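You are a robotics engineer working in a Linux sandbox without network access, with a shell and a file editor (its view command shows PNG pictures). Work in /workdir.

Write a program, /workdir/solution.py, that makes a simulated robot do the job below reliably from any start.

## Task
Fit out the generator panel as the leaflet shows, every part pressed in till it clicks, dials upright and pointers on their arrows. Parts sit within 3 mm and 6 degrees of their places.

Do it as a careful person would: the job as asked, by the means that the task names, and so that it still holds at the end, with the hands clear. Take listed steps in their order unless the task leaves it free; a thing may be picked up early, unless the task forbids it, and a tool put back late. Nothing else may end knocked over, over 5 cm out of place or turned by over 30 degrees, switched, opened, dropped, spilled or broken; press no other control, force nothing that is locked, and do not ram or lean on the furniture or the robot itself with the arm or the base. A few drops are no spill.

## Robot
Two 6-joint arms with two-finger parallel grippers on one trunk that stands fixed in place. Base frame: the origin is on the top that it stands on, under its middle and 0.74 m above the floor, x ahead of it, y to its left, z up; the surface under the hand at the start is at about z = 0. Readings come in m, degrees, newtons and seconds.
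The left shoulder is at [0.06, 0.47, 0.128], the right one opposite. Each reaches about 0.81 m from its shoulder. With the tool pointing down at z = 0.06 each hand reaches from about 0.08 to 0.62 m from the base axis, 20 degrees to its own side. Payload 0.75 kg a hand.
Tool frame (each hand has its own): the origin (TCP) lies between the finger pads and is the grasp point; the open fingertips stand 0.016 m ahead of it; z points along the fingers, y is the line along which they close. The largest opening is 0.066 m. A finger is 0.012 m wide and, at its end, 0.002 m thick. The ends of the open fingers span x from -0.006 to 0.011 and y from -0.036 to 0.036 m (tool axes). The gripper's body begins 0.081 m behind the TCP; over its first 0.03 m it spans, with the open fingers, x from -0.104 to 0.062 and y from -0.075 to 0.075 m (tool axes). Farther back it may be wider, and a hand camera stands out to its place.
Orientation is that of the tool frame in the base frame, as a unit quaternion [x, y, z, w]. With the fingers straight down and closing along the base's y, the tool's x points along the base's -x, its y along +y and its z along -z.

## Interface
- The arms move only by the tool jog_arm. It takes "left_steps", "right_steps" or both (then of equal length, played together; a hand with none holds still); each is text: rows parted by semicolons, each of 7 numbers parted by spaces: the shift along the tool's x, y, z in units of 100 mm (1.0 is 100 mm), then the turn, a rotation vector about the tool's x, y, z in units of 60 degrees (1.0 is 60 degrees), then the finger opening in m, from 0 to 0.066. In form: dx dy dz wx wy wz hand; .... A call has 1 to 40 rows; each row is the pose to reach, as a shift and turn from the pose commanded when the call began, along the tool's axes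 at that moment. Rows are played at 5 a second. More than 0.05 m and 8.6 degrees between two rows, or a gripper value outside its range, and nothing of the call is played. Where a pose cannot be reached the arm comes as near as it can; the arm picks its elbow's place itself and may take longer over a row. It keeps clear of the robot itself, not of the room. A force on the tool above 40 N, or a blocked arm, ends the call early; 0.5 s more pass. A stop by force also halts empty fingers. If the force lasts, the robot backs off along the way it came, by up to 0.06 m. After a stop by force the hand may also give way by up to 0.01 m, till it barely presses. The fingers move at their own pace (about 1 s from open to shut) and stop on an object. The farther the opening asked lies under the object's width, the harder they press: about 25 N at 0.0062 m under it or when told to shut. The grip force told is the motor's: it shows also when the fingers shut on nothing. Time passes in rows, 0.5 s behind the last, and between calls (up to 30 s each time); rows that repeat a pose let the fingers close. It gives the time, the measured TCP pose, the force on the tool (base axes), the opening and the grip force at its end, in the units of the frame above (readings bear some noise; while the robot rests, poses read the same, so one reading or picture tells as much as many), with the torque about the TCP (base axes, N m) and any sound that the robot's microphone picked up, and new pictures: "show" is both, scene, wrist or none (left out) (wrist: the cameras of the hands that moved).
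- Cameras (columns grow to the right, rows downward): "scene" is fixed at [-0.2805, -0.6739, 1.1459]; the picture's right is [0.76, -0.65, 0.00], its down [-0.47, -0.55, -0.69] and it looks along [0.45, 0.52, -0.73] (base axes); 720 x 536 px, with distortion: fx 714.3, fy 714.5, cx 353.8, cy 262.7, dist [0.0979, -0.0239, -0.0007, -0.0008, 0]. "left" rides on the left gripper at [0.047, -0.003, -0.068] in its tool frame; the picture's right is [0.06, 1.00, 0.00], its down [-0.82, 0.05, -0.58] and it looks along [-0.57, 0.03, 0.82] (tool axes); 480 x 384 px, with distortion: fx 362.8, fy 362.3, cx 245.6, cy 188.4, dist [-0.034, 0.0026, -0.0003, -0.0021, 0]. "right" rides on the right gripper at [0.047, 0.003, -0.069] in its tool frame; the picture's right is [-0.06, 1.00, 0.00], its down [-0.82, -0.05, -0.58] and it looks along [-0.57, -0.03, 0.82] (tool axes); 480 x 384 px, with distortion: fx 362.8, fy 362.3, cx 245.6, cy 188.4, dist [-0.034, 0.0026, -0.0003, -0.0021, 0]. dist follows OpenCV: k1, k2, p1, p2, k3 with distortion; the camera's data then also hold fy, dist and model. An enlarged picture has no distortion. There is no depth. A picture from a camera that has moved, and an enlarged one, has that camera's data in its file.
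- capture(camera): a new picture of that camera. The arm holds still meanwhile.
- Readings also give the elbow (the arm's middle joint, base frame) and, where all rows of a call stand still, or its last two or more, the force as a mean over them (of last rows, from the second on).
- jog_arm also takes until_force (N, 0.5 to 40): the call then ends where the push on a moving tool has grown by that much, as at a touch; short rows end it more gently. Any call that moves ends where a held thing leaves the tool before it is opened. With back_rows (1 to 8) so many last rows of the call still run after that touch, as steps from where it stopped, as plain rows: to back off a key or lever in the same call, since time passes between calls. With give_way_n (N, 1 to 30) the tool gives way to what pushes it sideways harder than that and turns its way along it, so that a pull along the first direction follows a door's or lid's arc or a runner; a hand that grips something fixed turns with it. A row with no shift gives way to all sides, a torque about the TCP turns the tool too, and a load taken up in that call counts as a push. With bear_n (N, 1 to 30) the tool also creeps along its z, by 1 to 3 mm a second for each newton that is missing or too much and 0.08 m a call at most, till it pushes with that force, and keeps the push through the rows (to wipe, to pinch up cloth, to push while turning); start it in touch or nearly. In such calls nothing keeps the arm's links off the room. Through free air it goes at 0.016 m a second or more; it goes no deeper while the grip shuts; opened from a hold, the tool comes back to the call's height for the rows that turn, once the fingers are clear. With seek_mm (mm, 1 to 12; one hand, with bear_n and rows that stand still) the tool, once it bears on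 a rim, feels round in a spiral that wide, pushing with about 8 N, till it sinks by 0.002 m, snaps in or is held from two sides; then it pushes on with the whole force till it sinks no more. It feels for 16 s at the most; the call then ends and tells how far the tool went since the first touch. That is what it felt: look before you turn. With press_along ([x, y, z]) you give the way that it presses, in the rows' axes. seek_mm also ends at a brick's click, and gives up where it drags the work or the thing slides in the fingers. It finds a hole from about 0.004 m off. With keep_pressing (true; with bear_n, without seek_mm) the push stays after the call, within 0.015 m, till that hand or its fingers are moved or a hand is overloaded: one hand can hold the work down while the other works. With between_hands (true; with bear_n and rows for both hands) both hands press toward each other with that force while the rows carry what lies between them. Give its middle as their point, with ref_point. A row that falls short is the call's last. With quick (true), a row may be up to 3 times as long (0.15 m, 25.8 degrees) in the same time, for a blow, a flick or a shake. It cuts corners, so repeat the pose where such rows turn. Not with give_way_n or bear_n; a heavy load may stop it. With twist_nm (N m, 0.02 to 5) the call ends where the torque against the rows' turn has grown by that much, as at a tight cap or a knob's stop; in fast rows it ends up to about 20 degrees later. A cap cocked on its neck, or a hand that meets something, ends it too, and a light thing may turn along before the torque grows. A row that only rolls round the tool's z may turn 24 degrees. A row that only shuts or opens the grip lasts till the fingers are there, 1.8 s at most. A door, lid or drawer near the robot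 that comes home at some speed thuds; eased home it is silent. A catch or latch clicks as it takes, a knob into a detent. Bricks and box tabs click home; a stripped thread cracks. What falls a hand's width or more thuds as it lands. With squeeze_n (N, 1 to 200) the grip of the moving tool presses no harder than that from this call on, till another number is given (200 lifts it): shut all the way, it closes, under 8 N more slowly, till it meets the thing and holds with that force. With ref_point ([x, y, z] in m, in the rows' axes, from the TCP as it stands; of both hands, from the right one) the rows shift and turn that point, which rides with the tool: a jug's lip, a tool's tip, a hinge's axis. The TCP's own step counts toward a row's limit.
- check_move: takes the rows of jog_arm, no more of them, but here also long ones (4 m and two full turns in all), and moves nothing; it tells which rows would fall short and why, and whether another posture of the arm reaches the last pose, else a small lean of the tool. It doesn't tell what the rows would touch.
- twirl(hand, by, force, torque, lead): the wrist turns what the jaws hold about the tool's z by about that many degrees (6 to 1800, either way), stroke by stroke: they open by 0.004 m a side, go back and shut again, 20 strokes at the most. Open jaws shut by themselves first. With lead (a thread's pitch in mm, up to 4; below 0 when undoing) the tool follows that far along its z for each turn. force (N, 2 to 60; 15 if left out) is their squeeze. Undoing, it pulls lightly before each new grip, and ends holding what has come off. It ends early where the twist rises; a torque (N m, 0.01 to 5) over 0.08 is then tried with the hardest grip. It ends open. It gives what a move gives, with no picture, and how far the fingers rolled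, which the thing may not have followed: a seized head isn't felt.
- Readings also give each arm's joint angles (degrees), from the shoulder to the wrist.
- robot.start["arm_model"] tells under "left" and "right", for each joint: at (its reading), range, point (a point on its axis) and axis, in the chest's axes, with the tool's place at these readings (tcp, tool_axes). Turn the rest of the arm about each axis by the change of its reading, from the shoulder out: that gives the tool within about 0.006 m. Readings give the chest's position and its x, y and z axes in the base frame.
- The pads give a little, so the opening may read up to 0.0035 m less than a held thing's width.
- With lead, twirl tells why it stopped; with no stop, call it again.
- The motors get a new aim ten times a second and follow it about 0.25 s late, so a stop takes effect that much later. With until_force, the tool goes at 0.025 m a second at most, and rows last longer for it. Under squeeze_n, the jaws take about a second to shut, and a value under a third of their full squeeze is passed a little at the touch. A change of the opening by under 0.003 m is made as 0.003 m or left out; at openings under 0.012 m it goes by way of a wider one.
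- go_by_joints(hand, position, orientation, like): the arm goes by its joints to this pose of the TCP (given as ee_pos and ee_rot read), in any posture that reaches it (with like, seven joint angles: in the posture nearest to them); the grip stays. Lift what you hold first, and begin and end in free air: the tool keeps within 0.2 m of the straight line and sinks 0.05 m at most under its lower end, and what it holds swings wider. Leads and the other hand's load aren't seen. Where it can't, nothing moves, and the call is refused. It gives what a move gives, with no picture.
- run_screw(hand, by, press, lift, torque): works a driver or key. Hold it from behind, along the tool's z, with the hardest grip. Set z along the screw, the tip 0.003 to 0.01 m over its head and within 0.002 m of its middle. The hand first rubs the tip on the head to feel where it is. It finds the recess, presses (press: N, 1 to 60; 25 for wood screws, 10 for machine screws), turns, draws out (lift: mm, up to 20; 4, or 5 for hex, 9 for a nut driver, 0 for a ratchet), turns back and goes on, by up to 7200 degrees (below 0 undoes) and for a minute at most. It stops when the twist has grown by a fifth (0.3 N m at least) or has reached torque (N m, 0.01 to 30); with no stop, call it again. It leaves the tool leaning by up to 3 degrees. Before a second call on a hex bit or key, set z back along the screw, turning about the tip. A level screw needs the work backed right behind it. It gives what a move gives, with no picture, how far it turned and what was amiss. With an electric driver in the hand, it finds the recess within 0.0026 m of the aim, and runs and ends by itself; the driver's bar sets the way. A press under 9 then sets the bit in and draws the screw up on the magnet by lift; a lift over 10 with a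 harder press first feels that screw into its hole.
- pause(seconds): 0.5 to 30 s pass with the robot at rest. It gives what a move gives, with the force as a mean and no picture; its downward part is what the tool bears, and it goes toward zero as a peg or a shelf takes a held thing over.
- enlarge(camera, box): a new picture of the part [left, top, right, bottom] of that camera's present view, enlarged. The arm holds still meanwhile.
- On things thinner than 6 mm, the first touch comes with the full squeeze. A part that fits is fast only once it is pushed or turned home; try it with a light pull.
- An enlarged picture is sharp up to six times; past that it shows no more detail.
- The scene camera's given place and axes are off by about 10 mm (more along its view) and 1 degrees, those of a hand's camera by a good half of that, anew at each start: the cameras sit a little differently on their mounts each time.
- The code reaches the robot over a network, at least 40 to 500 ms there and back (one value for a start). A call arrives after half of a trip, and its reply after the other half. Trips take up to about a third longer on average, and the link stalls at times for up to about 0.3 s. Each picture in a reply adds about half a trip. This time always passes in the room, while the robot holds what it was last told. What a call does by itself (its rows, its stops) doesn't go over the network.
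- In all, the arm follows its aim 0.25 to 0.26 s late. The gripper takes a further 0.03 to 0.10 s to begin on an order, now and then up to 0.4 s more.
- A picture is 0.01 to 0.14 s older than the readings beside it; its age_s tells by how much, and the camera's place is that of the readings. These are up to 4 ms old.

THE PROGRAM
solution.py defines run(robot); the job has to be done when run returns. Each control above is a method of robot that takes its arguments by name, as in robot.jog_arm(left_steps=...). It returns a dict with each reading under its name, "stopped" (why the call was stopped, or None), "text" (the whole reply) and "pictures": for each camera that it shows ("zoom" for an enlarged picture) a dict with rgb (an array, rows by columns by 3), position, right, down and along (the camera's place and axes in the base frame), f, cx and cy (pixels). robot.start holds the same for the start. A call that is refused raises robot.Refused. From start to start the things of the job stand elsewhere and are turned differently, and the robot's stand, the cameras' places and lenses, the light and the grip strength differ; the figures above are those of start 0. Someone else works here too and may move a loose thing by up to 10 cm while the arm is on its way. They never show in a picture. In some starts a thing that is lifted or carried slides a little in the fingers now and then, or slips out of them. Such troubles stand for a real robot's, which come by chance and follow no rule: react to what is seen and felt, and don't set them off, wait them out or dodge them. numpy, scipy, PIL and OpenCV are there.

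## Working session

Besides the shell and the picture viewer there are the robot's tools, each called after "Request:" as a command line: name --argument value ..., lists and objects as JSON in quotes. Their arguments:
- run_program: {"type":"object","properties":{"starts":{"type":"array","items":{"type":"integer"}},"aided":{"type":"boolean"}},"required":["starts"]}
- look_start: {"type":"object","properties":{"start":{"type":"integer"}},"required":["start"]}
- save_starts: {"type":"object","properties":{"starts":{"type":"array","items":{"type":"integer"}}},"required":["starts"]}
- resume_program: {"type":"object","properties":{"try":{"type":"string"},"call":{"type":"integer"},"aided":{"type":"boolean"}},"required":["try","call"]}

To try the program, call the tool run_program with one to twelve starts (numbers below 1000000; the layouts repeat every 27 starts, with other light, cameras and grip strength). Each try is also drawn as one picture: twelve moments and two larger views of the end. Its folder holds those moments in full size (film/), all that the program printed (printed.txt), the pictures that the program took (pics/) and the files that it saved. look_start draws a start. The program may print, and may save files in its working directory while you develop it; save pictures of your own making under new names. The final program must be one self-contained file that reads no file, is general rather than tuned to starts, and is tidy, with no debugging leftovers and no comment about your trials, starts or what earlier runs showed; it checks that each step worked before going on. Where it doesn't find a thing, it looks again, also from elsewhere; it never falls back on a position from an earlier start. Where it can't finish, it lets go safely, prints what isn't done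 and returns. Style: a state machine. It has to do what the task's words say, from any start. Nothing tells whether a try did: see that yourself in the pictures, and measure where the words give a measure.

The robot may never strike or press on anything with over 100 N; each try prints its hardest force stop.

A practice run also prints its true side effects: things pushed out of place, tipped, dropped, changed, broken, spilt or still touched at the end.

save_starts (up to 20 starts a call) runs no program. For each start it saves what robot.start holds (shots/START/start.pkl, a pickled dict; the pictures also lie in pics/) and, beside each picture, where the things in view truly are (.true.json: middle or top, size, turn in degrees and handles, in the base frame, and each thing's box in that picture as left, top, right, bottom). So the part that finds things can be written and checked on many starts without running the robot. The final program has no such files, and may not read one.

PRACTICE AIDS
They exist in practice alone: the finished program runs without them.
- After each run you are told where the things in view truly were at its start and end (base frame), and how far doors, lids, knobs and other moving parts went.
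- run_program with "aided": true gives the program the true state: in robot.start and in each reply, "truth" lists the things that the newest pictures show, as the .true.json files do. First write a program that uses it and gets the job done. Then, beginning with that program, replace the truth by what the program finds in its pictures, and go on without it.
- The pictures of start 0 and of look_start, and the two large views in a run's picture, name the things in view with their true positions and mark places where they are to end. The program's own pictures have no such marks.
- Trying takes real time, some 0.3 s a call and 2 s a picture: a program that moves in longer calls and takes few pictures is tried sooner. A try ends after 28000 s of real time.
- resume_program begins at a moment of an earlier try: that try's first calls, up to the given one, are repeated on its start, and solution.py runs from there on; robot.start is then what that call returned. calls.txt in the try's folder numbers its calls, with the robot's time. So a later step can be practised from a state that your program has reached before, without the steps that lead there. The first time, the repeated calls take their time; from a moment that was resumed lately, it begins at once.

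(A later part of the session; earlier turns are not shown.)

View /workdir/runs/031_start26/film.png

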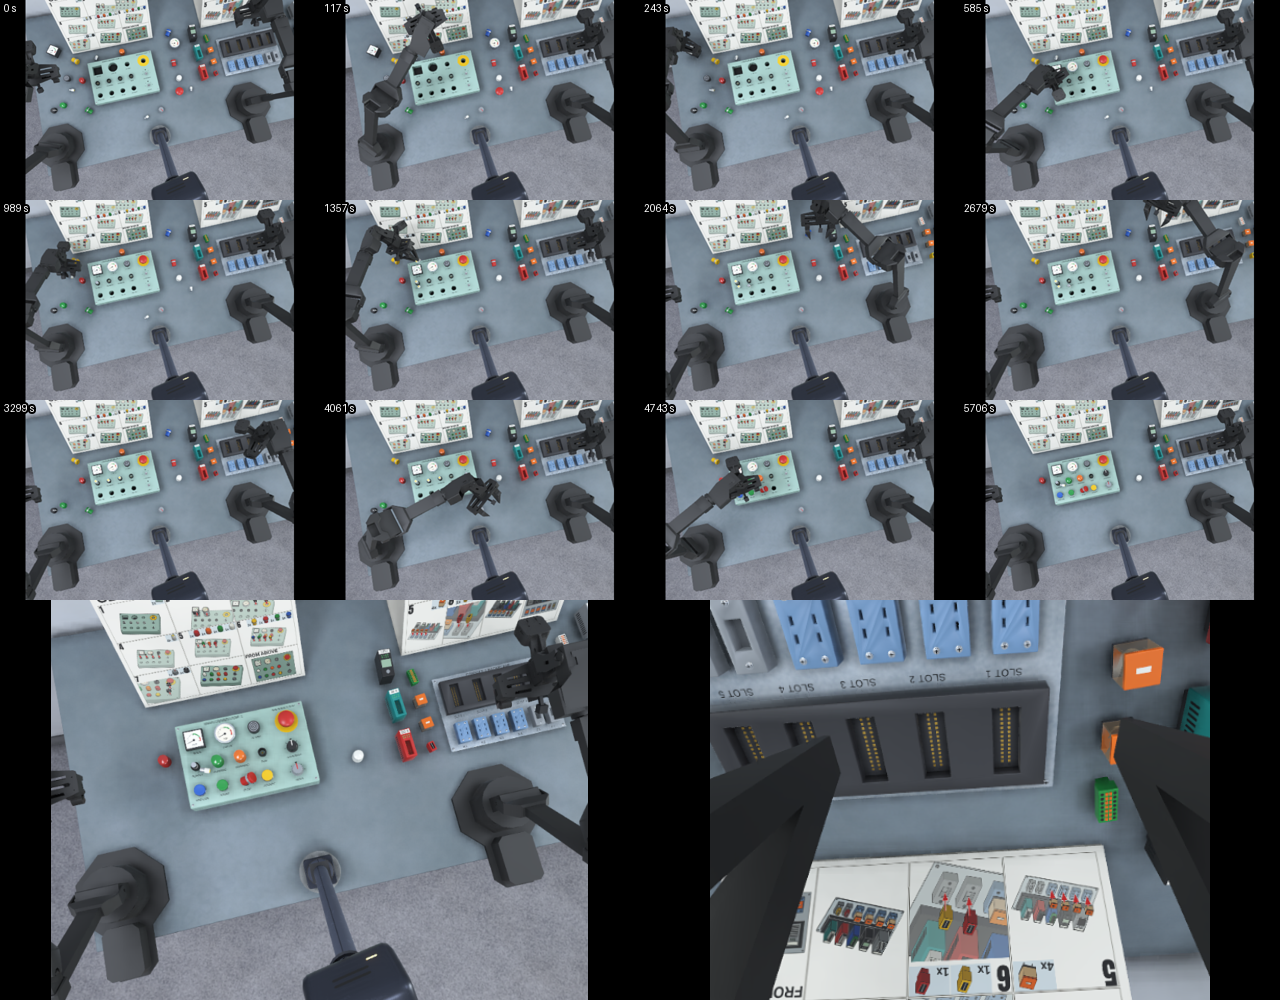

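```bash
cd /workdir; sed -n '/^\[304 /,/^\[345 /p' runs/031_start26/log.txt | cut -c1-220; cat dev/kk.py dev/kept.py
```

```text
[304 549s] hold 25 share 0.92 [ 0.02  0.02 -0.01 -0.02  0.01 -0.  ] opening 11.8
[304 549s] == insert bulb cpu 53
[308 560s] hold 25 share 0.88 [ 0.17 -0.04 -0.4   0.01  0.06 -0.  ] opening 11.8
[308 560s] panel share 0.83 [-0.67 -0.52 -0.71 -0.28  0.24 -0.09]
[311 563s] hold 25 share 0.88 [ 0.05 -0.03 -0.09  0.02  0.02  0.  ] opening 11.8
[311 563s] panel share 0.84 [ 0.36  0.25  0.1  -0.05  0.09  0.06]
[314 566s] at mouth [-0.39 -0.59 -0.21 -0.1  -0.42 -0.17]
[315 568s] dipped 6.4 [-1.21 -0.06 -0.63  0.01 -0.08 -0.1 ]
[316 568s] hold 25 share 0.89 [ -0.73  -0.39  -8.38  -0.08 -15.94  -0.02] opening 11.8
[316 568s] panel share 0.87 [ 0.52 -0.07 -0.3  -0.05  0.06  0.29]
[316 568s] entered -2.1 [ 0.13 -0.55 12.08] tilt 15.9
[321 574s] hold 25 share 0.88 [ 0.79  0.51  8.85 -0.04 16.62 -0.01] opening 11.8
[321 574s] panel share 0.91 [ 0.    0.24  0.26  0.13 -0.18 -0.06]
[324 578s] at mouth [-0.11 -0.22  0.08 -0.05 -0.19 -0.18]
[325 580s] dipped 6.5 [-0.74 -0.12 -0.52  0.06  0.03 -0.12]
[326 580s] hold 25 share 0.64 [-0.25  0.12 -0.08 -0.15 -0.68  0.  ] opening 11.8
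[326 580s] panel share 0.88 [ 0.37  0.07 -0.37  0.03  0.2   0.1 ]
[326 580s] entered 6.2 [ 0.4  -0.44  3.76] tilt 0.5
[326 580s] == press bulb cpu 54
[326 580s] askew 0.0
[328 582s] lowered 1.0
[329 585s] bear 12 [-0.29  0.29 -0.91] drift [-0.02 -0.14 -0.96 -0.1  -0.24 -0.01] [4.7, -2.8, 17.1]
[330 587s] bear 18 [-0.29  0.29 -0.91] drift [-0.07  0.09 -2.46 -0.73 -0.87 -0.04] [6.8, -2.3, 23.1]
[331 588s] pressed False short -1.4
[334 592s] == verify bulb cpu 54
[335 592s] verify False paint 0.07 share 0.75 [ 0.02 -0.79  0.59 -0.92  0.33  0.  ]
[335 592s] study left []
[335 592s] PRINT Trouble: the bulb is not home in its socket
[335 592s] == recover bulb cpu 54
[337 596s] == choose bulb cpu 54
[337 596s] == examine bulb cpu 54
[339 598s] study left [('bulb', 0.35, -0.0)]
[342 604s] study left [('orange lens', 0.47, 1.0), ('bulb', 0.4, 0.0), ('yellow button', 0.37, 0.1)]
[344 609s] study left [('yellow button', 0.48, 0.1), ('bulb', 0.34, 0.0)]
[344 609s] == pick bulb cpu 57
[344 609s] leg bulb [466. 229.   6.] 0.0 left lean -10 roll 0 w 13+9 gap 1.6 [0.41 0.39 0.  ] [0. 1. 0.]
[346 614s] confirm share 0.79 paint 0.60 [ 0.44 -0.03  0.33 -0.   -0.   -1.26]
[350 620s] at grasp [1.25 0.33 0.43 0.29 0.04 0.33]
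[351 621s] at grasp [ 1.24  0.24  1.04  0.14 -0.04  0.44]
[353 622s] grip share 0.92 [ 0.23 -0.12  0.3   0.01  0.15  0.32] opening 11.5
[356 626s] hold 27 share 0.89 [-0.13  0.02  0.38 -0.01  0.2  -0.05] opening 11.5
[356 626s] == set_down bulb cpu 58
[359 632s] hold 27 share 0.96 [ 0.06  0.02 -0.06  0.   -0.22  0.02] opening 11.5
[362 635s] hold 27 share 0.89 [ 0.07 -0.03 -0.21  0.01  0.04  0.05] opening 11.5
[364 637s] at landing [-1.87  0.03  0.04 -0.1   0.16 -0.36] tilt 89.9
[367 641s] == examine bulb cpu 58
[369 643s] study left [('black knob', 0.55, 1.0), ('green lens', 0.54, 1.0), ('red lens', 0.53, 1.0), ('bulb', 0.39, 0.0)]
[369 643s] == pick bulb cpu 60
[369 643s] leg bulb [413. 384.   6.] 0.0 left lean -45 roll 0 w 13+16 gap 23.2 [0.32 0.36 0.  ] [0. 0. 1.]
[372 654s] confirm share 0.89 paint 0.45 [ 0.55 -0.27 -0.11  0.01  0.    0.62]
[376 659s] at grasp [ 1.51  0.13  0.55  0.02 -0.27  0.36]
[377 660s] at grasp [ 0.14 -0.02  1.64  0.02 -0.16 -0.2 ]
[379 661s] grip share 0.79 [ 0.14 -0.34  0.52  0.23 -0.03  0.9 ] opening 11.5
[382 665s] hold 24 share 0.79 [ 0.19  0.02 -0.36 -0.08 -0.08 -0.08] opening 11.5
[382 665s] == set_down bulb cpu 61
[385 672s] hold 24 share 0.92 [-0.08  0.07  0.13 -0.08 -0.05 -0.08] opening 11.5
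[388 675s] hold 24 share 0.88 [-0.03 -0.01  0.06 -0.02  0.03 -0.02] opening 11.5
[390 677s] at landing [-0.58  0.8   0.84  0.17 -0.08 -0.08] tilt 0.2
[393 681s] == examine bulb cpu 61
[395 684s] study left [('bulb', 0.39, 1.0)]
[395 684s] == pick bulb cpu 62
[395 684s] leg bulb [319. 357.  12.] 1.0 left lean -0 roll 0 w 13+16 gap 20.4 None [0. 0. 1.]
[397 687s] confirm share 0.87 paint 0.46 [ 0.24  0.18 -0.07  0.01 -0.   -0.  ]
[401 693s] at grasp [-0.61 -1.07 -0.13 -0.18  0.32 -0.14]
[403 694s] grip share 0.88 [ 0.27  0.03  0.62 -0.19 -0.09  0.  ] opening 11.8
[406 697s] hold 27 share 0.96 [ 0.02 -0.04 -0.09  0.1  -0.07  0.  ] opening 11.8
[406 697s] == insert bulb cpu 62
[409 703s] hold 27 share 0.96 [-0.12  0.02  0.39  0.01  0.08 -0.  ] opening 11.8
[409 703s] panel share 0.88 [-0.03 -0.17 -0.26 -0.02 -0.19 -0.13]
[412 706s] hold 27 share 0.96 [-0.02  0.03  0.12 -0.05  0.11  0.  ] opening 11.8
[412 706s] panel share 0.85 [ 0.1   0.15 -0.29 -0.03 -0.06  0.04]
[415 709s] at mouth [-0.37  0.68 -5.22  0.9   0.66 -0.07]
[416 711s] dipped 0.5 [-0.93  0.79 -6.5   0.52  0.69 -0.12]
[417 714s] sought 0.5
[418 714s] hold 27 share 0.76 [-6.61  1.02 -6.87  0.18 -2.39  0.  ] opening 11.8
[418 714s] panel share 0.84 [-0.   -0.21 -0.   -0.01 -0.08  0.  ]
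[418 714s] entered -6.4 [ 8.15 -1.63 16.37] tilt 2.7
[423 720s] hold 27 share 0.95 [ 6.36 -1.08 -7.22 -0.05  2.43 -0.  ] opening 11.8
[423 720s] panel share 0.84 [ 0.05  0.35 -0.01  0.06  0.04 -0.01]
[426 724s]    < jog_arm stopped in row 2 (left hand): the force on the tool passed its limit at 56 N (the readings are from after the stop); the commanded pose is now the measured one
[427 725s] PRINT Trouble: the left arm was halted: stopped in row 2 (left hand): the force on the tool passed its limit at 56 N (the readings are from after the stop); the commanded pose is now the measured one
[427 725s] == recover bulb cpu 63
[429 727s] == set_down bulb cpu 63
[431 732s] hold 27 share 0.95 [-0.09  0.01 -0.02  0.05  0.19 -0.  ] opening 11.8
[434 734s] hold 27 share 0.79 [-0.02 -0.02 -0.13  0.06 -0.22 -0.  ] opening 11.8
[436 737s] at landing [ 0.33 -0.4   1.   -0.08  0.17  0.05] tilt 0.2
[439 741s] == examine bulb cpu 64
[441 743s] study left [('red lens', 0.64, 1.0), ('bulb', 0.46, 1.0)]
[441 743s] == pick bulb cpu 65
[441 743s] leg bulb [289. 360.  12.] 1.0 left lean -0 roll 0 w 13+16 gap 24.0 None [0. 0. 1.]
[443 746s] confirm share 0.87 paint 0.52 [ 0.49 -0.09 -0.31  0.01 -0.   -0.  ]
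[447 752s] at grasp [-0.13  0.1   0.96  0.11  0.17  0.17]
[449 753s] grip share 0.86 [ 0.19  0.02  0.47 -0.16 -0.1  -0.  ] opening 11.7
[452 756s] == insert bulb cpu 65
[454 759s] panel share 0.88 [-0.14  0.31 -0.17 -0.17 -0.07 -0.25]
[457 762s] panel share 0.85 [ 0.13  0.1  -0.45  0.13 -0.18  0.05]
[460 765s] at mouth [-1.17  1.   -5.94  0.67  1.03 -0.01]
[461 767s] dipped -1.7 [-1.31  0.96 -8.84  0.89  1.18 -0.07]
[462 770s] sought -1.7
[463 770s] panel share 0.83 [ 0.07 -0.19 -0.22  0.08 -0.13 -0.04]
[463 770s] entered -1.5 [ 1.79  1.99 11.5 ] tilt 1.2
[468 776s] panel share 0.87 [ 0.08 -0.2   0.11  0.08  0.1   0.06]
[471 780s] at mouth [ 0.71  0.44 -0.39 -0.02 -0.12 -0.11]
[472 781s] dipped -1.9 [-0.46  0.73 -8.92  0.46  0.67  0.02]
[473 785s] sought -1.5
[474 785s] panel share 0.86 [-0.11  0.49  0.22 -0.11 -0.12 -0.06]
[474 785s] entered -1.6 [ 2.58  2.52 11.57] tilt 1.1
[479 791s] panel share 0.88 [-0.05 -0.28 -0.21  0.07  0.15  0.04]
[482 794s] at mouth [ 0.72  0.05 -0.36  0.03 -0.14 -0.12]
[483 796s] dipped -1.6 [-0.93  1.4  -8.61  0.57  0.25 -0.1 ]
[484 801s] sought -1.5
[485 801s] panel share 0.85 [ 0.02 -0.01  0.07 -0.13 -0.11 -0.06]
[485 801s] entered -1.6 [ 2.92  3.26 11.61] tilt 1.1
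[490 806s] panel share 0.89 [0.01 0.04 0.14 0.14 0.09 0.05]
[493 810s] at mouth [ 0.12 -0.53 -0.15 -0.02 -0.01  0.04]
[494 811s] dipped -1.3 [-1.81  1.56 -8.34  0.63  0.59  0.02]
[495 816s] sought -1.2
[496 816s] panel share 0.84 [-0.13  0.01 -0.33 -0.05 -0.13 -0.03]
[496 816s] entered -1.4 [ 1.43  1.83 11.43] tilt 1.0
[501 821s] panel share 0.87 [-0.03  0.25  0.16  0.07  0.08  0.03]
[504 825s] at mouth [ 0.69  1.08 -0.46  0.13 -0.09  0.04]
[505 827s] dipped -2.0 [-0.38  1.24 -9.06  0.51  0.49  0.01]
[506 832s] sought -1.9
[507 832s] panel share 0.87 [ 0.28 -0.3  -0.12 -0.08 -0.08 -0.01]
[507 832s] entered -1.8 [ 2.8   2.82 11.79] tilt 1.1
[509 835s] PRINT Trouble: the bulb did not enter its socket
[509 835s] == recover bulb cpu 67
[511 838s] == set_down bulb cpu 67
[518 845s] at landing [ 1.54  0.47  1.55 -0.15  0.02  0.07] tilt 0.2
[521 849s] == examine bulb cpu 67
[523 851s] study left [('red lens', 0.62, 1.0), ('green lens', 0.61, 1.0), ('bulb', 0.36, 0.0)]
[525 854s] study left [('red lens', 0.56, 1.0), ('bulb', 0.41, 0.0)]
[525 854s] == pick bulb cpu 69
[525 854s] leg bulb [273. 367.   6.] 0.0 left lean 15 roll 0 w 13+16 gap 22.4 [0.35 0.39 0.  ] [0.97 0.26 0.  ]
[527 859s] confirm share 0.58 paint 0.63 [ 0.39 -0.33  0.04  0.    0.    0.17]
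[531 864s] at grasp [ 0.03  0.6  -0.71  0.02  0.05 -0.13]
[533 865s] grip share 0.72 [-1.12 -0.33  1.18  0.01  0.02 -0.17] opening 11.8
[536 869s] == set_down bulb cpu 70
[544 880s] at landing [-0.53 -0.27  0.88  0.16 -0.11 -0.39] tilt 90.1
[547 885s] == examine bulb cpu 70
[549 886s] study left [('bulb', 0.35, -0.0)]
[552 893s] study left [('red lens', 0.61, 1.0), ('yellow button', 0.42, 0.1), ('bulb', 0.4, 0.0)]
[554 898s] study left [('black knob', 0.46, 1.0), ('bulb', 0.37, -0.0)]
[554 898s] == pick bulb cpu 73
[554 898s] leg bulb [343. 388.   6.] -0.0 left lean 40 roll 0 w 13+16 gap 15.2 [0.44 0.42 0.  ] [0. 0. 1.]
[556 903s] confirm share 0.73 paint 0.41 [-0.52  0.54 -0.05  0.   -0.   -2.26]
[560 908s] at grasp [ 0.17  0.36 -0.11 -0.2   0.13  0.02]
[562 910s] grip share 0.85 [-0.14 -0.02 -0.7  -0.06  0.24  0.28] opening 11.7
[565 913s] == set_down bulb cpu 73
[573 925s] at landing [ 0.29 -0.07  0.8  -0.11  0.03 -0.01] tilt 0.1
[576 929s] == examine bulb cpu 74
[578 933s] study left [('red lens', 0.52, 1.0), ('green lens', 0.51, 1.0), ('bulb', 0.37, 1.0)]
[578 933s] == pick bulb cpu 75
[578 933s] leg bulb [441. 417.  12.] 1.0 left lean 5 roll 0 w 13+16 gap 24.0 None [0. 0. 1.]
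[580 936s] confirm share 0.90 paint 0.34 [-0.46 -0.46 -0.57 -0.02  0.    0.  ]
[584 942s] at grasp [0.25 0.98 0.25 0.16 0.05 0.14]
[586 943s] grip share 0.81 [ 0.    0.03  0.18 -0.2  -0.12 -0.07] opening 11.7
[589 946s] hold 28 share 0.93 [-0.01 -0.02 -0.    0.05 -0.02  0.  ] opening 11.7
[589 946s] == insert bulb cpu 75
[591 950s] hold 28 share 0.86 [ 0.01 -0.05  0.24  0.1   0.3   0.01] opening 11.7
[591 950s] panel share 0.84 [-0.54 -0.16 -1.2   0.14  0.63 -0.09]
[594 952s] hold 28 share 0.82 [ 0.04  0.1  -0.15 -0.17 -0.06 -0.01] opening 11.7
[594 952s] panel share 0.80 [-0.01 -0.06 -0.52  0.06  0.15 -0.06]
[597 956s] at mouth [-2.34  1.17 -2.39  0.51  0.55  0.11]
[598 958s]    < jog_arm stopped in row 5 (left hand): the force on the tool passed its limit at 40 N (the readings are from after the stop); the commanded pose is now the measured one
[599 959s] PRINT Trouble: the left arm was halted: stopped in row 5 (left hand): the force on the tool passed its limit at 40 N (the readings are from after the stop); the commanded pose is now the measured one
[599 959s] == recover bulb cpu 76
[601 962s] == set_down bulb cpu 76
[603 964s] hold 28 share 0.64 [-17.24   1.61  -1.3   -0.23 -21.31  -0.07] opening 11.7
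[606 968s] hold 28 share 0.59 [ 0.08 -0.15 -0.1   0.01 -0.01  0.  ] opening 11.7
[608 970s] at landing [0.52 0.01 0.54 0.01 0.07 0.28] tilt 0.1
[611 974s] == examine bulb cpu 76
[613 976s] study left [('red lens', 0.61, 1.0), ('yellow button', 0.52, 0.1), ('bulb', 0.42, -0.0)]
[616 983s] study left [('yellow button', 0.49, 0.1), ('bulb', 0.43, 0.0)]
[616 983s] == pick bulb cpu 78
[616 983s] leg bulb [399. 364.   6.] 0.0 left lean 10 roll 0 w 13+16 gap 12.3 [0.38 0.42 0.  ] [0.26 0.97 0.  ]
[618 986s] confirm share 0.56 paint 0.69 [ 0.38 -0.13 -0.02  0.    0.    0.81]
[622 991s] at grasp [ 0.29 -1.22 -0.41 -0.2  -0.12  0.12]
[623 993s] at grasp [ 0.61  0.1   0.51 -0.21 -0.23  0.12]
[625 994s] grip share 0.50 [ 0.67 -0.22  0.13 -0.01 -0.04  0.16] opening 11.7
[628 997s] == set_down bulb cpu 79
[635 1007s] at landing [-1.01 -1.19  0.06  0.02  0.03 -0.32] tilt 90.0
[638 1011s] == examine bulb cpu 79
[640 1012s] study left [('red lens', 0.57, 1.0), ('yellow button', 0.39, 0.1), ('bulb', 0.38, 0.0)]
[640 1012s] == pick bulb cpu 80
[640 1012s] leg bulb [378. 415.   6.] 0.0 left lean -50 roll 0 w 13+16 gap 14.7 [0.38 0.36 0.  ] [0. 0. 1.]
[642 1017s] confirm share 0.86 paint 0.47 [ 0.09 -0.49 -0.4  -0.    0.    0.27]
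[646 1023s] at grasp [ 0.09  0.37 -0.03 -0.03  0.03  0.16]
[648 1024s] grip share 0.83 [-0.64 -0.05  0.07 -0.05 -0.33 -0.17] opening 11.5
[651 1027s] == set_down bulb cpu 81
[659 1040s] at landing [-0.26  0.18  0.07  0.26 -0.22 -0.01] tilt 0.3
[662 1044s] == examine bulb cpu 81
[664 1046s] study left [('red lens', 0.54, 1.0), ('bulb', 0.38, 1.0)]
[664 1046s] == pick bulb cpu 82
[664 1046s] leg bulb [378. 358.  12.] 1.0 left lean -5 roll 0 w 13+16 gap 14.3 None [0. 0. 1.]
[667 1053s] confirm share 0.88 paint 0.44 [ 0.77 -0.51 -0.3  -0.   -0.    0.  ]
[671 1058s] at grasp [ 1.22 -0.12 -0.06  0.04 -0.03 -0.16]
[673 1059s] grip share 0.91 [ 0.2  -0.03  0.37  0.   -0.15  0.  ] opening 11.8
[676 1063s] hold 29 share 0.86 [ 0.03 -0.01  0.07  0.03  0.17 -0.  ] opening 11.8
[676 1063s] == insert bulb cpu 82
[678 1066s] hold 29 share 0.93 [-0.15  0.02  0.28  0.03 -0.06 -0.  ] opening 11.8
[678 1066s] panel share 0.84 [-0.15 -0.52 -0.54 -0.5   0.19  0.03]
[681 1069s] hold 29 share 0.86 [-0.09 -0.01  0.1   0.03 -0.09 -0.  ] opening 11.8
[681 1069s] panel share 0.86 [ 0.06  0.13  0.52 -0.21  0.02  0.03]
[684 1073s] at mouth [-1.1   0.58 -4.78  0.78  0.81 -0.04]
[685 1075s] dipped -1.8 [-1.47  0.92 -8.76  0.68  0.79 -0.12]
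[686 1078s] sought -2.0
[687 1078s] hold 29 share 0.80 [ 0.2  -1.64 -5.53 -0.3  -7.33  0.  ] opening 11.8
[687 1078s] panel share 0.91 [-0.12  0.15  0.43 -0.2   0.01  0.02]
[687 1078s] entered -7.3 [ 0.03  0.92 17.35] tilt 6.4
[692 1084s] hold 29 share 0.65 [  2.99  -1.2    7.33  -0.09 -11.11  -0.01] opening 11.8
[692 1084s] panel share 0.93 [-0.05 -0.29 -0.09 -0.05 -0.03 -0.14]
[695 1088s] at mouth [ 0.99 -0.01  0.21 -0.1   0.09 -0.  ]
[696 1089s] dipped 0.1 [ 0.16  0.56 -6.83  0.36  0.37 -0.16]
[697 1094s] sought -0.1
[698 1094s] hold 29 share 0.56 [ 0.96  0.13  0.02 -0.09  2.   -0.03] opening 11.8
[698 1094s] panel share 0.82 [-0.33 -0.19 -0.48  0.05  0.11 -0.18]
[698 1094s] entered -0.4 [ 1.16 -0.39 10.39] tilt 2.8
[703 1099s] hold 29 share 0.68 [ 3.83 -0.03  5.13  0.    4.74 -0.  ] opening 11.8
[703 1099s] panel share 0.87 [ 0.09  0.24  0.25  0.11 -0.03  0.11]
[706 1103s] at mouth [-1.12 -1.03 -0.21 -0.01 -0.12  0.01]
[707 1105s] dipped 8.1 [-0.71  0.35  1.06 -0.3  -0.18 -0.05]
[708 1105s] hold 29 share 0.57 [-0.1  -0.26  0.05  0.04  0.06  0.01] opening 11.8
[708 1105s] panel share 0.80 [ 0.13  0.01  0.08  0.09 -0.24 -0.01]
[708 1105s] entered 8.6 [0.46 0.05 1.38] tilt 0.4
[708 1105s] == press bulb cpu 84
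[708 1105s] askew 0.0
[710 1107s] lowered -0.4
[711 1110s] bear 12 [-0.4   0.26 -0.88] drift [ -8.24   4.52 -16.56  -0.72  -0.57  -0.21] [1.2, 1.1, 17.0]
[712 1112s] bear 18 [-0.4   0.26 -0.88] drift [ -8.27   4.65 -16.49  -0.92  -0.93  -0.24] [4.0, -1.3, 21.2]
[713 1113s] pressed False short -16.7
[716 1117s] == verify bulb cpu 84
[717 1117s] verify False paint 0.05 share 0.72 [ 0.09  0.11  0.84 -0.76 -0.31 -0.  ]
< truncated lines 234-1545 >
...left [('white lens', 0.67, 1.0)]
[2834 5052s] study left []
[2836 5054s] study left [('red lens', 0.43, 1.0), ('yellow button', 0.43, 0.1)]
[2839 5063s] study right [('white lens', 0.65, 1.0)]
[2841 5066s] study right [('white lens', 0.53, 1.0)]
[2843 5069s] study right [('white lens', 0.66, 1.0)]
[2845 5074s] study right []
[2848 5080s] study left [('black knob', 0.52, 1.0)]
[2850 5084s] study left []
[2852 5088s] study left [('black knob', 0.57, 1.0)]
[2854 5091s] study left []
[2856 5094s] study left [('yellow button', 0.46, 0.1)]
[2859 5100s] study left []
[2861 5104s] study left []
[2863 5109s] study left [('black knob', 0.6, 1.0)]
[2865 5112s] study left []
[2867 5117s] study left []
[2871 5128s] study right [('grey knob', 0.38, 1.0)]
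[2873 5132s] study right []
[2877 5142s] study left []
[2880 5150s] study left []
[2882 5153s] study left [('yellow button', 0.52, 0.1)]
[2885 5161s] study left []
[2888 5167s] study left []
[2890 5172s] study left []
[2892 5175s] study left [('grey knob', 0.55, 1.0)]
[2894 5179s] study left [('yellow button', 0.4, 0.1)]
[2896 5182s] study left []
[2898 5186s] study left []
[2902 5195s] study right []
[2902 5195s] PRINT Trouble: the red button was not found
[2902 5195s] == recover red button cpu 518
[2904 5198s] == choose red button cpu 518
[2904 5198s] == search red button cpu 518
[2907 5204s] study left [('red lens', 0.55, 1.0), ('yellow button', 0.48, 0.1), ('bulb', 0.34, 0.0)]
[2909 5208s] study left [('red lens', 0.49, 1.0)]
[2911 5211s] study left [('red lens', 0.49, 1.0), ('yellow button', 0.44, 0.1)]
[2913 5215s] study left [('red lens', 0.56, 1.0), ('yellow button', 0.36, 0.1), ('bulb', 0.31, 0.0)]
[2915 5219s] study left [('black knob', 0.55, 1.0), ('red lens', 0.48, 1.0)]
[2917 5222s] study left [('yellow button', 0.34, 0.1), ('red button', 0.33, 1.0)]
[2917 5222s] == choose red button cpu 522
[2917 5222s] == examine red button cpu 522
[2919 5226s] study left []
[2921 5229s] study left []
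[2923 5234s] study left [('white lens', 0.51, 1.0)]
[2925 5238s] study left []
[2925 5238s] == choose red button cpu 526
[2925 5238s] == search red button cpu 526
[2927 5242s] study left [('red lens', 0.55, 1.0)]
[2929 5246s] study left [('yellow button', 0.37, 0.1)]
[2931 5249s] study left [('black knob', 0.61, 1.0)]
[2933 5253s] study left []
[2935 5257s] study left [('red lens', 0.41, 1.0), ('yellow button', 0.33, 0.1)]
[2937 5261s] study left []
[2939 5264s] study left []
[2941 5268s] study left [('black knob', 0.55, 1.0), ('red lens', 0.41, 1.0)]
[2943 5272s] study left [('red lens', 0.38, 1.0)]
[2945 5276s] study left [('red lens', 0.53, 1.0)]
[2947 5278s] study left [('yellow button', 0.36, 0.1)]
[2949 5282s] study left [('bulb', 0.31, 0.0)]
[2951 5286s] study left []
[2953 5289s] study left [('white lens', 0.46, 1.0)]
[2957 5301s] study right [('white lens', 0.64, 1.0)]
[2959 5304s] study right []
[2961 5308s] study right []
[2963 5311s] study right [('white lens', 0.71, 1.0)]
[2966 5318s] study left []
[2968 5323s] study left []
[2970 5326s] study left []
[2972 5328s] study left []
[2974 5332s] study left [('yellow button', 0.41, 0.1)]
[2976 5336s] study left []
[2978 5343s] study left []
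[2981 5349s] study left []
[2983 5353s] study left []
[2985 5358s] study left []
[2989 5368s] study right []
[2992 5374s] study right []
[2994 5377s] study right [('white lens', 0.54, 1.0)]
[2996 5381s] study right [('grey knob', 0.42, 1.0)]
[2999 5390s] study left []
[3001 5395s] study left []
[3003 5398s] study left []
[3005 5402s] study left []
[3008 5410s] study left []
[3010 5413s] study left [('black knob', 0.56, 1.0)]
[3014 5423s] study right []
[3016 5427s] study right [('white lens', 0.75, 1.0)]
[3019 5436s] study right []
[3023 5447s] study left []
[3023 5447s] PRINT Trouble: the red button was not found
[3023 5447s] == give_up red button cpu 545
[3023 5447s] == choose yellow button cpu 545
[3023 5447s] == examine yellow button cpu 545
[3025 5449s] study left [('yellow button', 0.51, 0.1)]
[3025 5449s] == pick yellow button cpu 546
[3025 5449s] leg yellow button [471. 333.  14.] 0.12 left lean -3 roll 0 w 29+16 gap 24.0 [0.41 0.42 0.  ] [-0.26  0.96  0.12]
[3028 5456s] confirm share 0.67 paint 0.79 [-0.24 -0.38 -0.99  0.03 -0.02 -0.31]
[3032 5461s] at grasp [-0.19 -0.37 -0.7  -0.19  0.11  0.07]
[3034 5463s] grip share 0.82 [-0.17  0.25  1.24 -0.01  0.37 -0.27] opening 25.4
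[3037 5466s] hold 68 share 0.99 [-0.09 -0.01  0.1   0.01 -0.06  0.05] opening 25.4
[3037 5466s] == set_down yellow button cpu 547
[3040 5472s] hold 68 share 0.90 [ 0.01  0.03 -0.09 -0.01 -0.14 -0.03] opening 25.4
[3043 5475s] hold 68 share 0.88 [ 0.04 -0.   -0.03 -0.    0.02 -0.01] opening 25.4
[3045 5477s] at landing [-0.66 -0.65  1.25  0.02 -0.06 -0.14] tilt 83.0
[3048 5481s] == pick yellow button cpu 547
[3048 5481s] leg yellow button [414. 410.  14.] 0.12 left lean 38 roll 0 w 29+16 gap 24.0 [0.41 0.36 0.  ] [0. 0. 1.]
[3051 5489s] confirm share 0.65 paint 0.75 [ 1.1   1.08 -0.99 -0.   -0.   -1.85]
[3055 5495s] at grasp [ 0.28 -0.11  1.42  0.08 -0.17 -0.1 ]
[3056 5496s] at grasp [ 0.4  -0.01  1.64  0.16 -0.29 -0.22]
[3058 5498s] grip share 0.72 [ 0.02 -0.34  0.71  0.15 -0.33 -0.59] opening 25.4
[3061 5501s] hold 56 share 1.00 [ 0.03  0.02  0.13 -0.    0.18  0.  ] opening 25.4
[3061 5501s] == set_down yellow button cpu 548
[3064 5509s] hold 56 share 0.96 [-0.11 -0.09  0.03  0.06 -0.32 -0.06] opening 25.4
[3067 5511s] hold 56 share 0.89 [-0.04  0.    0.06  0.02 -0.05 -0.02] opening 25.4
[3069 5514s] at landing [ 0.2   0.66  0.46 -0.04  0.04  0.2 ] tilt 0.1
[3072 5518s] == pick yellow button cpu 548
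[3072 5518s] leg yellow button [410. 361.  16.] 1.0 left lean -0 roll 0 w 29+16 gap 24.0 None [0. 0. 1.]
[3075 5525s] confirm share 0.87 paint 0.71 [-0.1  -0.5  -0.98  0.   -0.   -0.  ]
[3079 5530s] at grasp [ 0.66  0.41  0.41 -0.13 -0.27 -0.04]
[3081 5532s] grip share 0.88 [-0.07  0.07  0.74  0.11 -0.11  0.  ] opening 25.4
[3084 5535s] hold 66 share 0.89 [ 0.01 -0.01  0.04  0.04  0.03  0.  ] opening 25.4
[3084 5535s] == insert yellow button cpu 549
[3086 5539s] hold 66 share 0.91 [ 0.04  0.02 -0.05 -0.04  0.15 -0.  ] opening 25.4
[3086 5539s] panel share 0.81 [ 0.99  0.44 -1.56  0.34 -0.71  0.12]
[3089 5542s] hold 66 share 0.92 [-0.02 -0.02  0.05  0.06 -0.01  0.  ] opening 25.4
[3089 5542s] panel share 0.82 [-0.49 -0.41  0.76 -0.21 -0.15 -0.18]
[3092 5545s] at mouth [ 0.16  0.    0.19 -0.09  0.01  0.06]
[3093 5547s] dipped 7.6 [-0.07  0.35  0.61 -0.1   0.1  -0.02]
[3094 5547s] hold 66 share 0.92 [ 0.03 -0.02 -0.07  0.02 -0.01 -0.  ] opening 25.4
[3094 5547s] panel share 0.85 [-0.45 -0.32 -0.11  0.52 -0.08 -0.06]
[3094 5547s] entered 7.1 [-0.13  0.15 12.9 ] tilt 0.5
[3094 5547s] == press yellow button cpu 549
[3094 5547s] askew 0.0
[3096 5550s] lowered 1.5
[3097 5553s]    < jog_arm heard: snap
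[3097 5553s] bear 12 [-0.16  0.28 -0.95] drift [ 0.07  0.57 -0.94 -0.42 -0.22 -0.06] [3.5, -5.3, 16.0]
[3098 5554s] pressed True short 0.5
[3101 5558s] == verify yellow button cpu 549
[3102 5558s] verify True paint 0.53 share 0.82 [-0.05  0.29 -0.23 -0.04 -0.3  -0.  ]
[3102 5558s] == choose black knob cpu 549
[3102 5558s] == examine black knob cpu 549
[3104 5562s] study left [('black knob', 0.61, 1.0)]
[3104 5562s] == pick black knob cpu 550
[3104 5562s] leg black knob [245. 480.   9.] 1.0 left lean 5 roll 0 w 24+16 gap 24.0 None [0. 0. 1.]
[3106 5567s] confirm share 0.83 paint 0.92 [ 1.22 -0.11 -0.22 -0.01  0.02  0.  ]
[3110 5573s] at grasp [-0.04  0.4  -0.43  0.23 -0.34 -0.24]
[3112 5574s] grip share 0.74 [ 0.47  0.08  0.02 -0.02  0.02 -0.01] opening 25.3
[3115 5577s] hold 72 share 1.00 [-0.02 -0.01  0.02  0.03 -0.08  0.  ] opening 25.3
[3115 5577s] == insert black knob cpu 551
[3117 5583s] hold 72 share 0.93 [-0.26  0.05  0.11 -0.1  -0.04 -0.01] opening 25.3
[3117 5583s] face 0.88 turned -1.0
[3117 5583s] panel share 0.78 [-0.15  0.25 -1.5   0.23  1.02  0.14]
[3120 5586s] hold 72 share 0.96 [-0.03 -0.    0.03 -0.01 -0.04 -0.  ] opening 25.3
[3120 5586s] face 0.90 turned 2.5
[3120 5586s] panel share 0.72 [ 0.29  0.07 -1.14 -0.59 -0.02 -0.08]
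[3123 5590s] at mouth [ 0.35  0.06 -0.73  0.23  0.   -0.13]
[3124 5592s] dipped 6.4 [-0.5   0.68 -0.6   0.23 -0.   -0.07]
[3125 5592s] hold 72 share 0.96 [-0.02  0.03 -0.   -0.1  -0.05 -0.01] opening 25.3
[3125 5592s] face 0.90 turned -2.0
[3125 5592s] panel share 0.72 [ 0.18  0.11  1.16  0.09 -0.04 -0.14]
[3125 5592s] entered 7.6 [ 0.1  -0.04  6.42] tilt 0.3
[3125 5592s] == press black knob cpu 552
[3125 5592s] askew -1.8
[3127 5595s] lowered 2.7
[3128 5597s]    < jog_arm heard: snap
[3128 5597s] bear 12 [-0.09  0.27 -0.96] drift [-0.42  0.28 -1.47 -0.33 -0.15 -0.02] [1.0, -1.8, 14.9]
[3129 5598s] pressed True short 1.4
[3132 5603s] == verify black knob cpu 552
[3133 5603s] verify True paint 0.85 share 0.76 [-0.17 -0.26  1.37  0.33 -0.24 -0.5 ]
[3133 5603s] == choose grey knob cpu 553
[3133 5603s] == examine grey knob cpu 553
[3135 5606s] study left [('grey knob', 0.36, 1.0)]
[3135 5606s] == pick grey knob cpu 553
[3135 5606s] leg grey knob [130. -35.   9.] 1.0 left lean -15 roll 0 w 24+16 gap 20.0 None [0. 0. 1.]
[3138 5615s] confirm share 0.83 paint 0.66 [-0.13 -0.37 -1.1   0.    0.   -0.  ]
[3142 5620s] at grasp [ 0.52 -0.44  0.   -0.03  0.02  0.21]
[3144 5622s] grip share 0.77 [ 0.89  0.12  0.09 -0.14  0.11  0.16] opening 24.0
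[3147 5625s] hold 69 share 0.84 [-0.04  0.01  0.02 -0.02 -0.07  0.01] opening 23.8
[3147 5625s] == insert grey knob cpu 554
[3150 5632s] hold 69 share 0.90 [ 0.05  0.    0.24  0.04  0.19 -0.01] opening 23.8
[3150 5632s] face 0.93 turned 3.0
[3150 5632s] panel share 0.85 [ 1.06  0.   -0.49  0.17 -0.56 -0.11]
[3153 5635s] hold 69 share 0.87 [ 0.04 -0.02 -0.16  0.15 -0.05 -0.04] opening 23.8
[3153 5635s] face 0.92 turned -0.0
[3153 5635s] panel share 0.71 [ 1.63 -1.09 -0.97  0.2  -0.42  0.45]
[3156 5639s] at mouth [-0.71 -0.12 -0.77 -0.18  0.16 -0.03]
[3157 5640s] dipped -1.7 [-1.46  2.74 -8.76  0.71  0.46 -0.01]
[3158 5644s] sought -1.9
[3159 5644s] hold 69 share 0.84 [ 0.32 -0.08 -0.44 -0.04  1.24  0.01] opening 23.8
[3159 5644s] face 0.92 turned 0.5
[3159 5644s] panel share 0.73 [ 0.18  0.09  0.68  0.12 -0.1   0.09]
[3159 5644s] entered -2.2 [ 2.16  0.95 16.16] tilt 1.0
[3164 5649s] hold 69 share 0.86 [-0.08  0.05  0.23 -0.15  0.05  0.04] opening 23.8
[3164 5649s] face 0.92 turned 0.5
[3164 5649s] panel share 0.74 [-2.4  -0.1   0.3   0.11 -0.36  0.37]
[3167 5653s] at mouth [ 0.51  0.79 -0.49 -0.07  0.07  0.07]
[3168 5655s] dipped -1.5 [-0.44  1.97 -8.5   0.69  0.51  0.34]
[3169 5659s] sought -1.4
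[3170 5659s] hold 69 share 0.79 [ 0.41  0.04 -0.56 -0.41  2.35  0.12] opening 23.8
[3170 5659s] face 0.89 turned -0.0
[3170 5659s] panel share 0.71 [ 1.6   0.08 -0.25  0.07  0.35 -0.37]
[3170 5659s] entered -1.6 [ 1.03 -0.99 15.61] tilt 1.5
[3175 5665s] hold 69 share 0.82 [ 0.06  0.08  0.   -0.31  0.26  0.09] opening 23.8
[3175 5665s] face 0.90 turned 0.5
[3175 5665s] panel share 0.73 [-0.21 -0.02  0.07 -0.09  0.07 -0.07]
[3178 5669s] at mouth [-0.03  0.37 -2.5   0.33  0.12  0.09]
[3179 5671s] dipped -1.5 [-0.35  0.23 -8.52  0.47  0.33  0.26]
[3180 5675s] sought -1.4
[3181 5675s] hold 69 share 0.78 [ 0.27 -0.09 -0.42 -0.09  1.28  0.04] opening 23.7
[3181 5675s] face 0.88 turned 1.5
[3181 5675s] panel share 0.72 [ 0.3  -0.14  0.4   0.09  0.1   0.13]
[3181 5675s] entered -1.5 [ 2.25  1.05 15.53] tilt 0.7
[3186 5681s] hold 69 share 0.84 [-0.07  0.08  0.27 -0.12  0.06  0.04] opening 23.7
[3186 5681s] face 0.88 turned -0.0
[3186 5681s] panel share 0.72 [-0.12  0.07 -0.03  0.06  0.12 -0.02]
[3189 5685s] at mouth [ 0.47 -0.05 -2.14  0.29  0.04 -0.12]
[3190 5687s] dipped -0.0 [ 0.56 -0.19 -7.03  0.4   0.12  0.04]
[3191 5691s] sought 9.3
[3192 5691s] hold 69 share 0.90 [ 0.31  0.   -0.12 -0.07  1.57  0.05] opening 23.8
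[3192 5691s] face 0.88 turned -0.0
[3192 5691s] panel share 0.68 [ 0.28  0.16  0.49  0.04  0.08 -0.26]
[3192 5691s] entered 9.7 [-0.75 -1.94  4.3 ] tilt 1.9
[3192 5691s] == press grey knob cpu 558
[3192 5691s] askew 0.3
[3194 5694s] lowered 3.7
[3195 5696s]    < jog_arm heard: snap
[3195 5696s] bear 12 [-0.26  0.3  -0.92] drift [ 0.03  0.16 -0.87 -0.14 -0.19 -0.14] [0.5, -2.9, 17.1]
[3196 5697s] pressed True short 2.9
[3199 5702s] == verify grey knob cpu 558
[3200 5702s] verify True paint 0.50 share 0.82 [-0.12  0.76  0.77 -0.4   0.95 -0.5 ]
[3200 5702s] == choose  cpu 558
[3200 5702s] == finish  cpu 558
[3201 5706s] PRINT Not done: the bulb at (-128, -6) mm on the panel
[3201 5706s] PRINT Not done: the white lens at (-128, -6) mm on the panel
[3201 5706s] PRINT Not done: the bulb at (37, -6) mm on the panel
[3201 5706s] PRINT Not done: the red lens at (37, -6) mm on the panel
[3201 5706s] PRINT Not done: the red button at (-18, -66) mm on the panel
[3201 5706s] real 6494 s, cpu 558 s, 282 MB
# kk.py run:n,n,.. run:n.. -> zoomed crops round the fingertips (prefix f for the full view)
from kept import *
ims=[];lab=[]; full=sys.argv[1]=='f'; args=sys.argv[1+full:]
for a in args:
    r,ns=a.split(':'); R=Run(glob.glob('/workdir/runs/%s_start%s'%tuple(r.split('_')))[0])
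    for n in map(int,ns.split(',')):
        n=min(R.V,key=lambda k:abs(k-n)); im=R.draw(n,1 if full else 2); ims.append(im if full else im[150:510,320:680]); lab.append('%s:%d'%(r,n))
cv2.imwrite('/workdir/v/m.jpg',mont(ims,3 if full else 4,480 if full else 360,384 if full else 360,lab),[cv2.IMWRITE_JPEG_QUALITY,88])
# kept.py run n1 n2 ... -> v/m.jpg : views with the fitted models
import sys; sys.path[:0]=['/workdir/dev']
from sol import *; from sol import _states,_load; from io_ import *; from draw import *; from mont import mont
from builtins import print
np.set_printoptions(suppress=True,precision=2,linewidth=200)
KINDS={k.name:k for k,_ in KIT}
def kept(run):
    f=open(run+'/keep.pkl','rb'); L=[]
    try:
        while 1: L.append(pickle.load(f))
    except EOFError: pass
    return L
class Run:
    def __init__(s,run):
        s.run=run; s.K=kept(run); V=[e for e in s.K if e[1]=='view']; P=sorted(glob.glob(run+'/pics/*_zoom.png'),key=lambda p:int(p.split('/')[-1].split('_')[0]))[-len(V):]
        s.V={e[0]:(p,e[2],*e[3]) for e,p in zip(V,P)}; s.S=list(_states(run))
    def view(s,n):
        p,side,pose,tool,opening,table=s.V[n]; v=View(pic(p),pose)
        for h in Fingers(opening).hulls: v.cover(carry(tool,h),3)
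        v.table,v.tool,v.side=table,tool,side; return v
    def job(s,n): return _load([e for e in s.S if e[0]<=n][-1][2])
    def draw(s,n,k=1.5,marks=True):
        v=s.view(n); im=img(v,k)
        for e in s.K:
            if e[0]==n and e[1]!='view' and marks: dots(im,v,s.job(n).bench.panel if e[2]=='panel' else KINDS[e[2]].solid,e[3],k,(0,255,255) if e[2]=='panel' else (0,0,255))
        return im
if __name__=='__main__':
    R=Run(sys.argv[1]); ns=list(map(int,sys.argv[2:])); c=2 if len(ns)<5 else 3; w=720 if c==2 else 480
    cv2.imwrite('/workdir/v/m.jpg',mont([R.draw(n,w/480) for n in ns],c,w,int(w*.8),ns),[cv2.IMWRITE_JPEG_QUALITY,90])
```

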